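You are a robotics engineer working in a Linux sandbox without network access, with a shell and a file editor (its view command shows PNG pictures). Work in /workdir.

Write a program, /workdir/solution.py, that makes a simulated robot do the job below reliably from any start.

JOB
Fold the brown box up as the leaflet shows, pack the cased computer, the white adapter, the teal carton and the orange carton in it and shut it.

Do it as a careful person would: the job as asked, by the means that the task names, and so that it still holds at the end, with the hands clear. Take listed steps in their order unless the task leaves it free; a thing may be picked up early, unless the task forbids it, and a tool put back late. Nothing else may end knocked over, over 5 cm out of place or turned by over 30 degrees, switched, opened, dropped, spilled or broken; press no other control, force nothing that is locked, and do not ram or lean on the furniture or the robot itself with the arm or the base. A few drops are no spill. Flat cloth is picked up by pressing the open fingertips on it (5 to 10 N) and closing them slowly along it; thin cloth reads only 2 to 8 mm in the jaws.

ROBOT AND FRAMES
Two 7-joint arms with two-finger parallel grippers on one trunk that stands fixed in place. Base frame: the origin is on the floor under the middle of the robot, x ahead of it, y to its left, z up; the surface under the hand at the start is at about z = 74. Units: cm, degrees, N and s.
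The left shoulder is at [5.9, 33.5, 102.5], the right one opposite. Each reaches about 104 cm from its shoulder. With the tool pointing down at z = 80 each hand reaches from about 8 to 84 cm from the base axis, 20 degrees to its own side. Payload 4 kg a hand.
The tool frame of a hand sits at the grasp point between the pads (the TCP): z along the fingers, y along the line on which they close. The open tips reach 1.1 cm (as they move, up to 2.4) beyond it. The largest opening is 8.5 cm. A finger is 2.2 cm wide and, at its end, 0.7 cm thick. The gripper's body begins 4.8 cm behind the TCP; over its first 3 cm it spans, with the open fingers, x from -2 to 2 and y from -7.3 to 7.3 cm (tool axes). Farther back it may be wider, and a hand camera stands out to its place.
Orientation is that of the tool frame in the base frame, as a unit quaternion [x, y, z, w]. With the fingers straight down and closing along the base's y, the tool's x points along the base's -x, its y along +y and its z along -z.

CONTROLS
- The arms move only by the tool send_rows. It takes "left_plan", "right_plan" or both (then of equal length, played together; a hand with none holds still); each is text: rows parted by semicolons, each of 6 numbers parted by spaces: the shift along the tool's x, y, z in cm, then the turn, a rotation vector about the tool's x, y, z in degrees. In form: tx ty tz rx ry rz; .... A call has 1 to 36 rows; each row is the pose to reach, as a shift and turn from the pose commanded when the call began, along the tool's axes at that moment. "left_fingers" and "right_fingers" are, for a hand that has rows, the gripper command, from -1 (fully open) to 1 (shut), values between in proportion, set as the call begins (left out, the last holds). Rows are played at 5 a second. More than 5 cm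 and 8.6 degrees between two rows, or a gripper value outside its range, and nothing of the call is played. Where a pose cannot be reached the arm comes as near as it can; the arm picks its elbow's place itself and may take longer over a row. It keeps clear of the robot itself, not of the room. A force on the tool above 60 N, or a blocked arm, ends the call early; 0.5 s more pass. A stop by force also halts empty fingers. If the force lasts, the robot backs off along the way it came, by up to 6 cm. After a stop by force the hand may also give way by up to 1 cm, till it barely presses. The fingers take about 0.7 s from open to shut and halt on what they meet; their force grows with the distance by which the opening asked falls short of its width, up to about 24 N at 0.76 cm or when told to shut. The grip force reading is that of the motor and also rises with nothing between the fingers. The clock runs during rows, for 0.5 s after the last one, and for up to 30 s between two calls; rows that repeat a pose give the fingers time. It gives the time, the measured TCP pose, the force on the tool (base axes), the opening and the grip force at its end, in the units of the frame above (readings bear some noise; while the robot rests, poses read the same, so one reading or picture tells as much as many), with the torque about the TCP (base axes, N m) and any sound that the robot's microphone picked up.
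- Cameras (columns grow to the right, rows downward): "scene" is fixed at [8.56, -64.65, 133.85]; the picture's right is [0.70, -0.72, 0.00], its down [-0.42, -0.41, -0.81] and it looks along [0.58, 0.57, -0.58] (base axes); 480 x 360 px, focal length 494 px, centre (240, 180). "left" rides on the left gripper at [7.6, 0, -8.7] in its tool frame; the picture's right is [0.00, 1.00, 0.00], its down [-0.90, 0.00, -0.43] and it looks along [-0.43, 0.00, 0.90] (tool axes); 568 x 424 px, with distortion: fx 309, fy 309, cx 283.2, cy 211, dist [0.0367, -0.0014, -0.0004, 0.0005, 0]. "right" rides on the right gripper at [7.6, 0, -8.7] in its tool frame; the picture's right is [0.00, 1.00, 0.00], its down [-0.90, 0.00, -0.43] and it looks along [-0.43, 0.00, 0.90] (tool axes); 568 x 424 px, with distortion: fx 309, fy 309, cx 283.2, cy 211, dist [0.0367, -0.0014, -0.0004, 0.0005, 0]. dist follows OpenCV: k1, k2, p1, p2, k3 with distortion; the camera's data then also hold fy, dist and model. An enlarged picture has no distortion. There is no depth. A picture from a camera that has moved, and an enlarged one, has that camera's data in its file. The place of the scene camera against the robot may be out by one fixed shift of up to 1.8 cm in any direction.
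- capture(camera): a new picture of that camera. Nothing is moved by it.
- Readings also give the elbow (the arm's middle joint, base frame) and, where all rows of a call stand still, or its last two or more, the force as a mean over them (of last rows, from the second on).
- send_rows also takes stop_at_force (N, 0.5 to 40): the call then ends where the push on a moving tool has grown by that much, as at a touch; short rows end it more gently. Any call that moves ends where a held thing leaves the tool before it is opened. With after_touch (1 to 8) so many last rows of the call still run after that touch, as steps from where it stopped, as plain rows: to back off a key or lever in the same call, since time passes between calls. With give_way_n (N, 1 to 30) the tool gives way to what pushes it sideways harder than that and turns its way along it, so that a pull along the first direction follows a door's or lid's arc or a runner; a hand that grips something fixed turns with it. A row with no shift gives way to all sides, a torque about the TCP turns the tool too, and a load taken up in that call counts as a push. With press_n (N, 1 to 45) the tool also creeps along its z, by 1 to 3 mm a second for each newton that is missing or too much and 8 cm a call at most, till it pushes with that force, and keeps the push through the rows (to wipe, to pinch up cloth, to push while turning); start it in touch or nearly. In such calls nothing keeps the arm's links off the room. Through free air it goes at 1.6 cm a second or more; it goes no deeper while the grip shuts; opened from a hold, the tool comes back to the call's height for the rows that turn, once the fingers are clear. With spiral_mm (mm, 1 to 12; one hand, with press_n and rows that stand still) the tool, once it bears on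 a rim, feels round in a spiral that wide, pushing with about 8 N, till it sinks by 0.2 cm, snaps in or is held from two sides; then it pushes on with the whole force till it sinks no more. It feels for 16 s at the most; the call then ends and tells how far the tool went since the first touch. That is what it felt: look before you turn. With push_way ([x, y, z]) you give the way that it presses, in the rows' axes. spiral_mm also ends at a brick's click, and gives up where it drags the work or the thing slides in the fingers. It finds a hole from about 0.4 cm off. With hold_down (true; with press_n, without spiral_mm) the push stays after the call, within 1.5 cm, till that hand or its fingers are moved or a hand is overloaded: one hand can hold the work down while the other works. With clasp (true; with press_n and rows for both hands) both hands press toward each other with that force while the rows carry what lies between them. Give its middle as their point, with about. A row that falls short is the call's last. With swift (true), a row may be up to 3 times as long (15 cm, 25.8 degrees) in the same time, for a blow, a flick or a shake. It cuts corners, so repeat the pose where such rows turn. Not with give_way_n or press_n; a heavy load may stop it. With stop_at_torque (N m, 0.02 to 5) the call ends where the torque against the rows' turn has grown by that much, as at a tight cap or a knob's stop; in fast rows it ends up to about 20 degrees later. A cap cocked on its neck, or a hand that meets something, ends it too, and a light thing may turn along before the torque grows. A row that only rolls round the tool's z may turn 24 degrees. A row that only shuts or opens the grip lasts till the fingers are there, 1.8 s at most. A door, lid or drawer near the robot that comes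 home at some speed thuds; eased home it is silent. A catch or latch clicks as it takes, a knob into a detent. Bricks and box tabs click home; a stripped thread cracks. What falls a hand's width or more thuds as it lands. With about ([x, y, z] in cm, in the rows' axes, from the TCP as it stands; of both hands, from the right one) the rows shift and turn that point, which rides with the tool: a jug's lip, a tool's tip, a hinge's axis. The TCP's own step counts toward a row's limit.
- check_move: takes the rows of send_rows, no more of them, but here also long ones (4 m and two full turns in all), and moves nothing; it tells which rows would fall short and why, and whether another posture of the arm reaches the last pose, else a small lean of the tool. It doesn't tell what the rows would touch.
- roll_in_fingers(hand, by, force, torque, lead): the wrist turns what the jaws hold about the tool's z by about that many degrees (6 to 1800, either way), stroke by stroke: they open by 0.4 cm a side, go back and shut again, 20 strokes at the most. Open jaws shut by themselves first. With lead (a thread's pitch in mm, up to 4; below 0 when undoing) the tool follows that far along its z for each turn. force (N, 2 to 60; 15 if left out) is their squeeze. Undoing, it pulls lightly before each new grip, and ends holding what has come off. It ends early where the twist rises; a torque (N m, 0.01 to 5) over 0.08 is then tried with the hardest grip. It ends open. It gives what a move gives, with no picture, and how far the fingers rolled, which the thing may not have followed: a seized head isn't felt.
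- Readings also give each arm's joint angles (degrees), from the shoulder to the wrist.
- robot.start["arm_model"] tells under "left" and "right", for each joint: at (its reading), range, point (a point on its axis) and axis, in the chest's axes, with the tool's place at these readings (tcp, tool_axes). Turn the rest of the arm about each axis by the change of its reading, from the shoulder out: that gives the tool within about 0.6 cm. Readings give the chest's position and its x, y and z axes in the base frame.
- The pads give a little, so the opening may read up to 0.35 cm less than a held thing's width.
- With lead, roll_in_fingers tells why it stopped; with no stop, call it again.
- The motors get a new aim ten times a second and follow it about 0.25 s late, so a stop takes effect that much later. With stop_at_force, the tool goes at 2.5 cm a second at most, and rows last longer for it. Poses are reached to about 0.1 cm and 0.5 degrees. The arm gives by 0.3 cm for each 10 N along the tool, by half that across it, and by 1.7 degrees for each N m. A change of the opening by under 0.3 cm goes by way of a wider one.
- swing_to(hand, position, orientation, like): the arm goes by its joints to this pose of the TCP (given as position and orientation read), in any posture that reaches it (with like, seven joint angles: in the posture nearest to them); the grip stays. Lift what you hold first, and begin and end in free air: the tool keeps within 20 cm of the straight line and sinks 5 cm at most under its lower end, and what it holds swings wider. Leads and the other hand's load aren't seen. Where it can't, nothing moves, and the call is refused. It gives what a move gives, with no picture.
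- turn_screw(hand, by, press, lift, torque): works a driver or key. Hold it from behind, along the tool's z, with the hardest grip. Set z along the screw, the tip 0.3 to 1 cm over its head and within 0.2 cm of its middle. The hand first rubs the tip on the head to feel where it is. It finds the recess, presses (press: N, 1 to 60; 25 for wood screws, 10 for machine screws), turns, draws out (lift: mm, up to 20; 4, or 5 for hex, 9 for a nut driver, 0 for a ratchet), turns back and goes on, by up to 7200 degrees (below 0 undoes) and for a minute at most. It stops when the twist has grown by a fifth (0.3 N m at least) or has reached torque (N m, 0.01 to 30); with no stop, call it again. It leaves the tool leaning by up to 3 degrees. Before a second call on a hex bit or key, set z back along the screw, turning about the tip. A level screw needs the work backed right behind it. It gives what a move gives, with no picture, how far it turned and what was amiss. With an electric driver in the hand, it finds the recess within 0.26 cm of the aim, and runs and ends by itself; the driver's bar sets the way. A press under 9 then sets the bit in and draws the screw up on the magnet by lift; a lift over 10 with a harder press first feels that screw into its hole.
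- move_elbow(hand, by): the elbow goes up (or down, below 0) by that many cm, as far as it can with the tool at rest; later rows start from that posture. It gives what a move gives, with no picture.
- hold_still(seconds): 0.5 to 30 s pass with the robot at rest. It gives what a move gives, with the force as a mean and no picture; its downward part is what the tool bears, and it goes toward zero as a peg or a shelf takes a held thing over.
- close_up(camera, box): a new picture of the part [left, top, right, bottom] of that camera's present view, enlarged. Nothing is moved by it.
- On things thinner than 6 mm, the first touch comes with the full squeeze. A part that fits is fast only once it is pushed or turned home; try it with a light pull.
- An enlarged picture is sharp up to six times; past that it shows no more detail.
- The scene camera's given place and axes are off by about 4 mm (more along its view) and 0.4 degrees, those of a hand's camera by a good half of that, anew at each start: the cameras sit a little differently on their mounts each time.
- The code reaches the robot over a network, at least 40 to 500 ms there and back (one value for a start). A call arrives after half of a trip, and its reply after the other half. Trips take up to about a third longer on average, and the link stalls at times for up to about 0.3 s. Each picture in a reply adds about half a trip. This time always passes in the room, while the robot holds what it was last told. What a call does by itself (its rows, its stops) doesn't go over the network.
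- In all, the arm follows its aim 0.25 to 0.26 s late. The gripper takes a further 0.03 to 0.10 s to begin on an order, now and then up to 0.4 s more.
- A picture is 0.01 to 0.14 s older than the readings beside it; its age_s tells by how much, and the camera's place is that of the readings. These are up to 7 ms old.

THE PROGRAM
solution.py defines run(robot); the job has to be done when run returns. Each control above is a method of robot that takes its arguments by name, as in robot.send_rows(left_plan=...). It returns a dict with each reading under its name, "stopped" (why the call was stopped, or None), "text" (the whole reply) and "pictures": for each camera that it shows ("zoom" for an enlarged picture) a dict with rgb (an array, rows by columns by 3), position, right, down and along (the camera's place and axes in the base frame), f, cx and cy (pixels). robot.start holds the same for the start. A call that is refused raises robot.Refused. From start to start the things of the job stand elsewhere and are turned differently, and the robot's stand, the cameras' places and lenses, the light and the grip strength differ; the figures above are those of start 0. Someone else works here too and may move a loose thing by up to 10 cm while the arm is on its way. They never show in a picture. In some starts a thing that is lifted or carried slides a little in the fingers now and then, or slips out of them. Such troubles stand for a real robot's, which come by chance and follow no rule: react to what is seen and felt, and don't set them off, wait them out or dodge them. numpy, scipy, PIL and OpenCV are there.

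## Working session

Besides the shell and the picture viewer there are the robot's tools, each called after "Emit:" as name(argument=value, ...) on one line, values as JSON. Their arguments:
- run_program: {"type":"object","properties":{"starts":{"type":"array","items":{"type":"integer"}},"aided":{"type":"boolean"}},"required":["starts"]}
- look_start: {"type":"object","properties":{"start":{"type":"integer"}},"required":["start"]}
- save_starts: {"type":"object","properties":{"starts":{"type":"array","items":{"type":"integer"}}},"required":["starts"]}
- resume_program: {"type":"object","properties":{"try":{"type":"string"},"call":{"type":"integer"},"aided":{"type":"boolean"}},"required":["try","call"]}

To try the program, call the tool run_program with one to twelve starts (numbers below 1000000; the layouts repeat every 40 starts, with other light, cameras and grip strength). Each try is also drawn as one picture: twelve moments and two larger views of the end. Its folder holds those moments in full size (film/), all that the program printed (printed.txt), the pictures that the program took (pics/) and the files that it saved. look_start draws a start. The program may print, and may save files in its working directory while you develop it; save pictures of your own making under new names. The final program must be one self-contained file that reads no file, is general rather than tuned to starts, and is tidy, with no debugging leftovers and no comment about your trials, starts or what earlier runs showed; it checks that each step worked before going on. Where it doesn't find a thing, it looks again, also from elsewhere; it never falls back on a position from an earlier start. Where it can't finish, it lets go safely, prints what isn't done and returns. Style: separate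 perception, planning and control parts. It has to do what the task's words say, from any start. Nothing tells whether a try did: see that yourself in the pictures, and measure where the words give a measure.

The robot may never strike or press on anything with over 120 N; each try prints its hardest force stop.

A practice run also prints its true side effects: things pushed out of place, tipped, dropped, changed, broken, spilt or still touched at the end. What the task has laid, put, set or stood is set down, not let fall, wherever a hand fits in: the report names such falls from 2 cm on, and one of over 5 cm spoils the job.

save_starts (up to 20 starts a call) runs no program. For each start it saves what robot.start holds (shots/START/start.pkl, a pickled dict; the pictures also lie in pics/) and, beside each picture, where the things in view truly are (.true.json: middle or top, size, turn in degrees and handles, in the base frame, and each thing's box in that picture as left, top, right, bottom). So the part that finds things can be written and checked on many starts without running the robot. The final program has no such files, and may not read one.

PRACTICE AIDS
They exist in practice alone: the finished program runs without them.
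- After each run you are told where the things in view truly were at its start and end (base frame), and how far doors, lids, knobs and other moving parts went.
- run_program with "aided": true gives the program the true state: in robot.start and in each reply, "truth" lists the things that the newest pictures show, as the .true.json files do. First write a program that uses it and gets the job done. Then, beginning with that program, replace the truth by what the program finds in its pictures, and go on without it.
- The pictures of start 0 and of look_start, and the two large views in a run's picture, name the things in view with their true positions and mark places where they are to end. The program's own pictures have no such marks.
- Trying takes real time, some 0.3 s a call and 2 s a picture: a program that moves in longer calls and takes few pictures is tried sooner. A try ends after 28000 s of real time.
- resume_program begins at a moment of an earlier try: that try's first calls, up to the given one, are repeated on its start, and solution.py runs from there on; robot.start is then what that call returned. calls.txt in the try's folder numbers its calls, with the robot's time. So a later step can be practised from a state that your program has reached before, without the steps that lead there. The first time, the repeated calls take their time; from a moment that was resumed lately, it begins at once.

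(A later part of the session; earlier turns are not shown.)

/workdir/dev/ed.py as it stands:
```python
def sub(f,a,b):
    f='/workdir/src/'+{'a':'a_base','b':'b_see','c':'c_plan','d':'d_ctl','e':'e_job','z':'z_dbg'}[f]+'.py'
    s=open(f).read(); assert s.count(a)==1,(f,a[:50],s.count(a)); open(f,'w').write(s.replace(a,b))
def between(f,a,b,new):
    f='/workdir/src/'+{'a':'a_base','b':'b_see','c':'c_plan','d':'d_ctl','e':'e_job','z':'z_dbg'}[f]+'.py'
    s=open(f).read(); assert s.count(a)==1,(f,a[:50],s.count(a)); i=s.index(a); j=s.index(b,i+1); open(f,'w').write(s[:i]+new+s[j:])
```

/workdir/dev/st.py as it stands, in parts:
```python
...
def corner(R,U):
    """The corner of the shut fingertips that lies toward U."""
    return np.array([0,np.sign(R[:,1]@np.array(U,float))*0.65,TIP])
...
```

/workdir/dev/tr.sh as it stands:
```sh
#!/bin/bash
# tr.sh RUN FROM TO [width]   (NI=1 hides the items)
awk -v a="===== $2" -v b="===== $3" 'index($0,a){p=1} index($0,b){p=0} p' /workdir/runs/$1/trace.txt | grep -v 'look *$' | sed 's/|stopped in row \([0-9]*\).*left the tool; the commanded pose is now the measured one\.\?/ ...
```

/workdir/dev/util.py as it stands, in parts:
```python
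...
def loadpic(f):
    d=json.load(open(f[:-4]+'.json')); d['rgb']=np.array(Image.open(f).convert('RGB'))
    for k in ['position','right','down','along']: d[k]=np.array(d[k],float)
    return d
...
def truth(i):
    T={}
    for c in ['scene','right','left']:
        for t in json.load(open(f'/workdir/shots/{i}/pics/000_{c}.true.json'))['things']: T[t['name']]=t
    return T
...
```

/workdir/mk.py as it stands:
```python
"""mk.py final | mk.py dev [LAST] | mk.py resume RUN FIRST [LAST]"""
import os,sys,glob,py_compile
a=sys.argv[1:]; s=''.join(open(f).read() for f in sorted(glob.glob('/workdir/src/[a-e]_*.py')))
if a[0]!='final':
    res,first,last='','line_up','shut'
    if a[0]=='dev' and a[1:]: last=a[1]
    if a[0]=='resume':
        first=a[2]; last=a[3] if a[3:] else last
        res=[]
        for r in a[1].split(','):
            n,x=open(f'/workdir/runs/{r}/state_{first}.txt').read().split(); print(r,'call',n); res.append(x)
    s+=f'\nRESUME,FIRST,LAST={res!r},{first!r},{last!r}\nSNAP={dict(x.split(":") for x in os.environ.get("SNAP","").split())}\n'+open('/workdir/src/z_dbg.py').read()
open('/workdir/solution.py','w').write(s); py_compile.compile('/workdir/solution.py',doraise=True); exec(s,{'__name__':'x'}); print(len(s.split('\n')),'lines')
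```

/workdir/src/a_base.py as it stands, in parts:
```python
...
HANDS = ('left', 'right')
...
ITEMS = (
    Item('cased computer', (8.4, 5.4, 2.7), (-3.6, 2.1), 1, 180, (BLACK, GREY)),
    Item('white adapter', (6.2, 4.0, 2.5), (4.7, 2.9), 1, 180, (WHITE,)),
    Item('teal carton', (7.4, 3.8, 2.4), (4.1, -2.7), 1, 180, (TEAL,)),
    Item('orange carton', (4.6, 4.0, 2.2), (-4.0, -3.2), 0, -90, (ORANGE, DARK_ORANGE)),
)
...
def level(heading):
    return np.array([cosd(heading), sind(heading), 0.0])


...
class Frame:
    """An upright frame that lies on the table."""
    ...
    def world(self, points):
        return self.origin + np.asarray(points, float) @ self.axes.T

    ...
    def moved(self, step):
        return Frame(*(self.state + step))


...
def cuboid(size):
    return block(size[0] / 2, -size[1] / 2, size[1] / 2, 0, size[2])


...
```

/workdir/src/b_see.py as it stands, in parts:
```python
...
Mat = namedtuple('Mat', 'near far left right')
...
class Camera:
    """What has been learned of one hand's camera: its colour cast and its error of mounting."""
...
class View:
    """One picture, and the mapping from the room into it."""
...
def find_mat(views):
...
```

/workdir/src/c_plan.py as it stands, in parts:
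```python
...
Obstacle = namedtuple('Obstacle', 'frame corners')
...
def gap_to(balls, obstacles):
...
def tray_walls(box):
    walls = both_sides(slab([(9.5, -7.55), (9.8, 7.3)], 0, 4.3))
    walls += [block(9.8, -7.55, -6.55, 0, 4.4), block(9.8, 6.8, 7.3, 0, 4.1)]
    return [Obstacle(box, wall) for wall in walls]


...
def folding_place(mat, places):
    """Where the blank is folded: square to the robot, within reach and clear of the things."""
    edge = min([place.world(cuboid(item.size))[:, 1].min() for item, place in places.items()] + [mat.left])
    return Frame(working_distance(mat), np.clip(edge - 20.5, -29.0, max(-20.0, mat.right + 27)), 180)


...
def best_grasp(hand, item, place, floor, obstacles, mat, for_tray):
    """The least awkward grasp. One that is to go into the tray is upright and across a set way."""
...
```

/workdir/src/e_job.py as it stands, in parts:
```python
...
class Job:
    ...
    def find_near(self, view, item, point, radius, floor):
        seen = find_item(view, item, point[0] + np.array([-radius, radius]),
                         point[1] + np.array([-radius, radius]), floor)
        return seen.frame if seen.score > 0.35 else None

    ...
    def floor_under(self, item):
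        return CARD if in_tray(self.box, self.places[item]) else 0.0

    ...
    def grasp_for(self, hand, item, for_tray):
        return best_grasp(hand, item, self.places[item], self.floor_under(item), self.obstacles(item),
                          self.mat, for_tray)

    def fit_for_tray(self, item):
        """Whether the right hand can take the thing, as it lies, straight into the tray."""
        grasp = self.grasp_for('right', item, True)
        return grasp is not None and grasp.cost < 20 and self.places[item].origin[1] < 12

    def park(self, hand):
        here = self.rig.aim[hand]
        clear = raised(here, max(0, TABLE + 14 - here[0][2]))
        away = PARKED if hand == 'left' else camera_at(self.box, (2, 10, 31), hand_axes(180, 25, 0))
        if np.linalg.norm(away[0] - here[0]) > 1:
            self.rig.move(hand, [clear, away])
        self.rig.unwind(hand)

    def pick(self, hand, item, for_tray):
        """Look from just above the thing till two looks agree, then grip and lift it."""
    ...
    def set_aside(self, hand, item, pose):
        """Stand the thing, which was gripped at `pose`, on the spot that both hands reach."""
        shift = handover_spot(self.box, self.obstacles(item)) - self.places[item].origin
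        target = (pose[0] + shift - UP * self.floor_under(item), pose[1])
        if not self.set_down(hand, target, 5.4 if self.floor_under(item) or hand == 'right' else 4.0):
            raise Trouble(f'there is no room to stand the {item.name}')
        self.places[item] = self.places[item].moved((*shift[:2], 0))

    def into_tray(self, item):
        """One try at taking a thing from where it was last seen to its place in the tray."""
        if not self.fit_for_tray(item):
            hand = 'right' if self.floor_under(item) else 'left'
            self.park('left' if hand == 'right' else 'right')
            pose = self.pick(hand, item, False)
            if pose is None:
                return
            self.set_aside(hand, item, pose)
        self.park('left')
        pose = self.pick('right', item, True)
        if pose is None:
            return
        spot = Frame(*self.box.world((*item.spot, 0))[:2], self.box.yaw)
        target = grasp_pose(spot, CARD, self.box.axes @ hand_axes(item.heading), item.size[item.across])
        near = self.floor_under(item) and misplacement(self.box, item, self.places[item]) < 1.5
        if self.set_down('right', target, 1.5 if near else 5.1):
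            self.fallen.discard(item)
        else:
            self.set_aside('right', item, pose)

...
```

```bash
cd /workdir && cat > dev/gr.py <<'EOF'
import sys,pickle,time,os; sys.path.insert(0,'/workdir/dev')
os.environ['OMP_NUM_THREADS']=os.environ['OPENBLAS_NUM_THREADS']='1'
from util import *
exec(''.join(open(f'/workdir/src/{f}.py').read() for f in ('a_base','b_see','c_plan')))
np.set_printoptions(precision=1,suppress=True,linewidth=200)
from multiprocessing import Pool
if not os.path.exists('/tmp/mats.pkl'):
    M={}
    for s in range(40):
        v=View(loadpic(f'/workdir/shots/{s}/pics/000_scene.png'),Camera()); 
        m=find_mat([v,View(loadpic(f'/workdir/shots/{s}/pics/000_left.png'),Camera()),View(loadpic(f'/workdir/shots/{s}/pics/000_right.png'),Camera())]); M[s]=tuple(m)
    pickle.dump(M,open('/tmp/mats.pkl','wb'))
M=pickle.load(open('/tmp/mats.pkl','rb'))
def one(s):
    T=truth(s); m=Mat(*M[s]); near=min((39,44,49,54.3),key=lambda n:abs(n+36-m.far)); left=min((18.3,23,28,33,38),key=lambda n:abs(n-m.left)); mat=Mat(near,near+36,left,left-83)
    P={it:Frame(*T[it.name]['centre'][:2],T[it.name]['yaw']) for it in ITEMS if it.name in T}
    box=folding_place(mat,P); rng=np.random.default_rng(s); out=[]
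    for it in P:
        obs=[Obstacle(p,cuboid(o.size)) for o,p in P.items() if o!=it]+tray_walls(box)
        for k in range(int(sys.argv[1])):
            p=P[it]
            if k:
                for _ in range(100):
                    p=P[it].moved((*(level(rng.uniform(0,360))*rng.uniform(5,10))[:2],rng.uniform(-10,10)))
                    c=p.world(cuboid(it.size))
                    if near+2<p.origin[0]<near+34 and p.origin[1]<left and gap_to((c,np.zeros(8)),obs)>0.5 and gap_to((p.origin[None],np.zeros(1)),obs)>3: break
            g=[best_grasp(h,it,p,0,obs,mat,False) for h in HANDS]
            c=[999 if x is None else x.cost for x in g]
            out.append((k,min(c)))
            if min(c)>55 or (k==0 and c[0]>45): print(s,k,it.name,p.state,np.round(c),np.array(mat),flush=True)
    return out
R=np.array([r for o in Pool(2).map(one,range(40)) for r in o])
for n,A in (('start',R[R[:,0]==0,1]),('slid',R[R[:,0]>0,1])):
    if len(A): print(n,len(A),[(t,int((A>t).sum())) for t in (20,40,60,100,900)])
EOF
time python3 dev/gr.py 4; python3 -c "
import pickle,numpy as np; M=pickle.load(open('/tmp/mats.pkl','rb')); print(' '.join(f'{s}:{m[0]:.0f},{m[1]:.0f},{m[2]:.0f}' for s,m in M.items()))"
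```

```text
0 0 cased computer [ 79.   18.3 165. ] [ 63. 999.] [ 39  75  28 -55]
2 1 teal carton [  74.6   11.6 -180.9] [ 79. 108.] [ 49  85  23 -60]
3 0 teal carton [  83.2    5.  -147. ] [88. 68.] [ 44.   80.   18.3 -64.7]
15 0 teal carton [  81.4   24.4 -120. ] [ 79. 999.] [ 44  80  33 -50]
13 0 orange carton [82.1 22.4 86. ] [ 50. 999.] [ 44  80  38 -45]
19 2 cased computer [72.1  5.7 18.4] [63. 63.] [ 39  75  23 -60]
27 3 cased computer [51.9  8.2  9.6] [58. 58.] [ 39  75  23 -60]
31 0 teal carton [  76.9   28.9 -157. ] [ 50. 999.] [ 39  75  33 -50]
36 0 teal carton [78.9 -3.5 66. ] [999.  32.] [ 54.3  90.3  18.3 -64.7]
36 3 teal carton [82.1  1.7 70.8] [999.  60.] [ 54.3  90.3  18.3 -64.7]
33 3 cased computer [ 80.2  -9.4 -69. ] [ 64. 999.] [ 49.   85.   18.3 -64.7]
37 0 cased computer [78.1 21.1 63. ] [ 83. 125.] [ 39  75  33 -50]
start 160 [(20, 26), (40, 11), (60, 4), (100, 0), (900, 0)]
slid 480 [(20, 51), (40, 9), (60, 3), (100, 0), (900, 0)]
0:38,76,28 1:52,90,20 2:50,86,24 3:44,80,19 4:38,76,40 5:44,80,38 6:49,86,24 7:40,76,18 8:44,80,33 9:44,80,28 10:44,82,20 11:39,76,26 12:43,80,28 13:44,80,38 14:40,76,38 15:44,80,34 16:39,76,33 17:38,76,24 18:49,86,20 19:39,75,26 20:39,75,39 21:38,76,34 22:43,80,28 23:54,90,38 24:50,86,34 25:49,86,34 26:39,75,23 27:39,76,23 28:39,76,24 29:40,76,30 30:44,80,18 31:40,76,33 32:39,76,24 33:50,86,20 34:44,82,34 35:44,80,33 36:54,92,18 37:39,76,32 38:44,82,18 39:39,76,34
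real	0m45.792s
user	1m23.019s
sys	0m0.359s
```

```bash
cd /workdir && for r in runs/0{45,55,58,60}_*; do [ -f $r/state_pack.txt ] && dev/tr.sh ${r#runs/} pack centre_tray 200 | grep -A3 "set_down.*LEFT" | grep -v "park\|fit_box" | sed "s/^/${r#runs/} /" | cut -c1-190; done; grep -h "side effects" -r runs/060*/*.txt | head -3
```

```text
060_start28 204 pack.set_down R [-3.8 -12.3 5.9] F[-1 2 0] o0.00 |LEFT12 comp[59.4,1.5,75.3]-25t0
060_start28 205 pack.grip R [-3.6 -12.6 5.8] F[0 0 0] o8.50 
060_start28 207 check_tray.measure.view_box R [4.3 1.7 17.7] F[0 0 0] o8.50 
060_start28 --
060_start28 238 pack.set_down R [6.6 -3.2 6.2] F[-1 1 0] o0.00 |LEFT15 adap[45.4,-6.5,75.2]128t0
060_start28 239 pack.grip R [6.7 -3.4 6.2] F[0 0 0] o8.49 
060_start28 241 check_tray.measure.view_box R [4.3 1.5 17.9] F[0 -1 1] o8.49 
```

```bash
cd /workdir && dev/tr.sh 060_start28 pack centre_tray 170 | grep -v "park\|fit_box\|none$\|survey\|view_box" | sed -n '5,62p'; for r in runs/0{45,55,58,60}_*; do [ -f $r/state_pack.txt ] && echo -n "${r#runs/}:$(grep -c 'pick.grip' $r/trace.txt) "; done
```

```text
    find_item teal carton 0.76 71.15 17.48 83.20 ERR 0.15 0.08 -0.80
    find_item orange carton 0.76 49.85 16.23 157.20 ERR 0.15 0.13 0.20
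197 pick.approach R [-4.0 -29.1 7.5] F[0 0 0] o8.50 
    find_item cased computer 0.72 60.08 9.08 156.40 ERR 0.18 0.08 0.40
199 pick.approach R [-3.9 -29.2 4.1] F[0 0 -1] o8.50 
    find_item cased computer 0.66 60.03 9.09 156.40 ERR 0.13 0.09 0.40
201 pack.pick R [-3.9 -29.4 4.0 ] F[-1 1 1] o8.02 
202 pack.pick R [-4.0 -29.4 0.6] F[1 0 0] o8.02 
203 pick.grip R [-4.0 -29.4 0.6] F[0 0 0] o5.40 
204 pack.set_down R [-3.8 -12.3 5.9] F[-1 2 0] o0.00 |LEFT12 comp[59.4,1.5,75.3]-25t0
205 pack.grip R [-3.6 -12.6 5.8] F[0 0 0] o8.50 
    find_item cased computer 0.80 59.53 1.81 155.20 ERR 0.13 0.31 0.20
    find_item white adapter 0.83 42.57 7.09 100.40 ERR 0.17 0.19 0.40
    find_item teal carton 0.76 71.15 17.44 82.80 ERR 0.15 0.04 -1.20
    find_item orange carton 0.76 49.85 16.21 156.80 ERR 0.15 0.11 -0.20
213 pick.approach R [-3.7 -22.1 7.6] F[0 0 0] o8.50 
    find_item cased computer 0.72 59.55 1.63 155.20 ERR 0.15 0.13 0.20
215 pick.approach R [-3.7 -21.8 4.0 ] F[0 0 -1] o8.50 
    find_item cased computer 0.66 59.50 1.59 155.60 ERR 0.10 0.09 0.60
217 pack.pick R [-3.7 -21.8 4.1] F[-1 0 1] o7.99 
218 pack.pick R [-3.5 -21.8 0.5] F[0 1 0] o7.99 
219 pick.grip R [-3.5 -21.8 0.6] F[0 0 0] o5.41 
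220 pack.set_down R [-3.5 2.1 5.9] F[0 0 -2] o5.41 comp[58.7,-22.3,80.7]-2t0
221 pack.set_down R [-3.6 2.0 0.9] F[1 0 0] o5.41 |stopped in row 2 (right hand): the force on the tool changed by as much as was asked; the commanded pose now lies on th
222 set_down.grip R [-3.6 2.0 0.9] F[0 0 0] o6.32 
223 set_down.lift R [-3.8 2.0 7.8] F[-1 0 0] o6.32 
    find_item cased computer 0.75 58.96 -22.02 -1.60 ERR 0.06 0.08 -0.60
    find_item white adapter 0.83 42.57 7.11 100.80 ERR 0.17 0.21 0.80
    find_item teal carton 0.76 71.15 17.51 83.20 ERR 0.15 0.11 -0.80
    find_item orange carton 0.76 49.85 16.23 156.80 ERR 0.15 0.13 -0.20
231 pick.approach R [13.4 -26.8 7.9] F[0 0 0] o8.50 
    find_item white adapter 0.70 42.53 7.04 100.40 ERR 0.13 0.14 0.40
233 pick.approach R [13.5 -26.6 4.0 ] F[0 0 -1] o8.50 
    find_item white adapter 0.62 42.57 7.06 100.40 ERR 0.17 0.16 0.40
235 pack.pick R [13.4 -26.8 4.3] F[-1 0 0] o6.64 
236 pack.pick R [13.6 -26.8 0.9] F[0 0 0] o6.64 
237 pick.grip R [13.6 -26.9 0.9] F[0 0 0] o3.99 
238 pack.set_down R [6.6 -3.2 6.2] F[-1 1 0] o0.00 |LEFT15 adap[45.4,-6.5,75.2]128t0
239 pack.grip R [6.7 -3.4 6.2] F[0 0 0] o8.49 
    find_item cased computer 0.74 58.98 -22.04 -1.20 ERR 0.08 0.06 -0.20
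    find_item white adapter 0.35 36.93 18.91 119.20 ERR -8.47 25.41 -8.80
    find_item teal carton 0.77 71.12 17.45 83.20 ERR 0.12 0.05 -0.80
    find_item orange carton 0.77 49.85 16.18 157.20 ERR 0.15 0.08 0.20
    find_item white adapter 0.46 86.08 -23.85 44.40 ERR 40.68 -17.35 -83.60
    find_item white adapter 0.81 45.50 -6.22 127.20 ERR 0.10 0.28 -0.80
251 pick.approach R [10.2 -13.7 7.8] F[0 0 -1] o8.49 
    find_item white adapter 0.71 45.57 -6.37 128.00 ERR 0.17 0.13 0.00
253 pick.approach R [10.1 -13.5 4.3] F[0 0 -1] o8.49 
    find_item white adapter 0.69 45.60 -6.39 127.60 ERR 0.20 0.11 -0.40
255 pack.pick R [10.0 -13.4 4.3] F[0 0 1] o6.57 
256 pack.pick R [9.9 -13.3 0.8] F[0 0 0] o6.57 
257 pick.grip R [9.9 -13.4 0.8] F[0 0 0] o3.98 
258 pack.set_down R [4.6 3.0 5.9] F[0 0 -1] o3.98 adap[50.4,-22.9,80.4]179t0
259 pack.set_down R [4.6 2.9 1.1] F[1 0 2] o3.98 |stopped in row 2 (right hand): the force on the tool changed by as much as was asked; the commanded pose now lies on the
260 set_down.grip R [4.6 2.9 1.1] F[0 0 0] o4.91 
261 set_down.lift R [4.8 2.8 8.1] F[0 -1 0] o4.91 
    find_item cased computer 0.72 58.96 -22.06 -1.60 ERR 0.06 0.04 -0.60
    find_item white adapter 0.85 50.58 -22.68 -1.20 ERR 0.18 0.12 -0.20
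045_start27:0 055_start1:9 055_start23:21 055_start27:8 058_start1:7 058_start13:8 058_start27:6 058_start38:7 060_start1:7 060_start13:8 060_start22:8 060_start23:11 060_start27:6 060_start28:8 060_start33:7 060_start34:1 060_start36:4 060_start9:7 
```

```bash
cd /workdir && cat > /tmp/e1.py <<'EOF'
exec(open('dev/ed.py').read())
sub('e', "        return seen.frame if seen.score > 0.35 else None", "        return seen.frame if seen.score > 0.45 else None")
between('e', '    def fit_for_tray(self, item):', '    def park(self, hand):', '''    def fit_for_tray(self, item):
        """Whether the right hand can take the thing, as it lies, straight into the tray."""
        grasp = self.grasp_for('right', item, True)
        return grasp is not None and grasp.cost < 20 and self.places[item].origin[1] < 12

    def fetching_hand(self, item):
        """The hand that gets at the thing more easily. The right one keeps out of the left one's corner."""
        if self.floor_under(item):
            return 'right'
        grasps = {hand: self.grasp_for(hand, item, False)
                  for hand in (HANDS if self.places[item].origin[1] < 12 else ['left'])}
        return min(grasps, key=lambda hand: grasps[hand].cost if grasps[hand] else np.inf)

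''')
sub('e', "            hand = 'right' if self.floor_under(item) else 'left'\n", "            hand = self.fetching_hand(item)\n")
sub('e', "5.4 if self.floor_under(item) or hand == 'right' else 4.0", "5.4 if self.floor_under(item) or hand == 'right' else 4.0")
EOF
python3 /tmp/e1.py; python3 mk.py dev
```

```text
1692 lines
```

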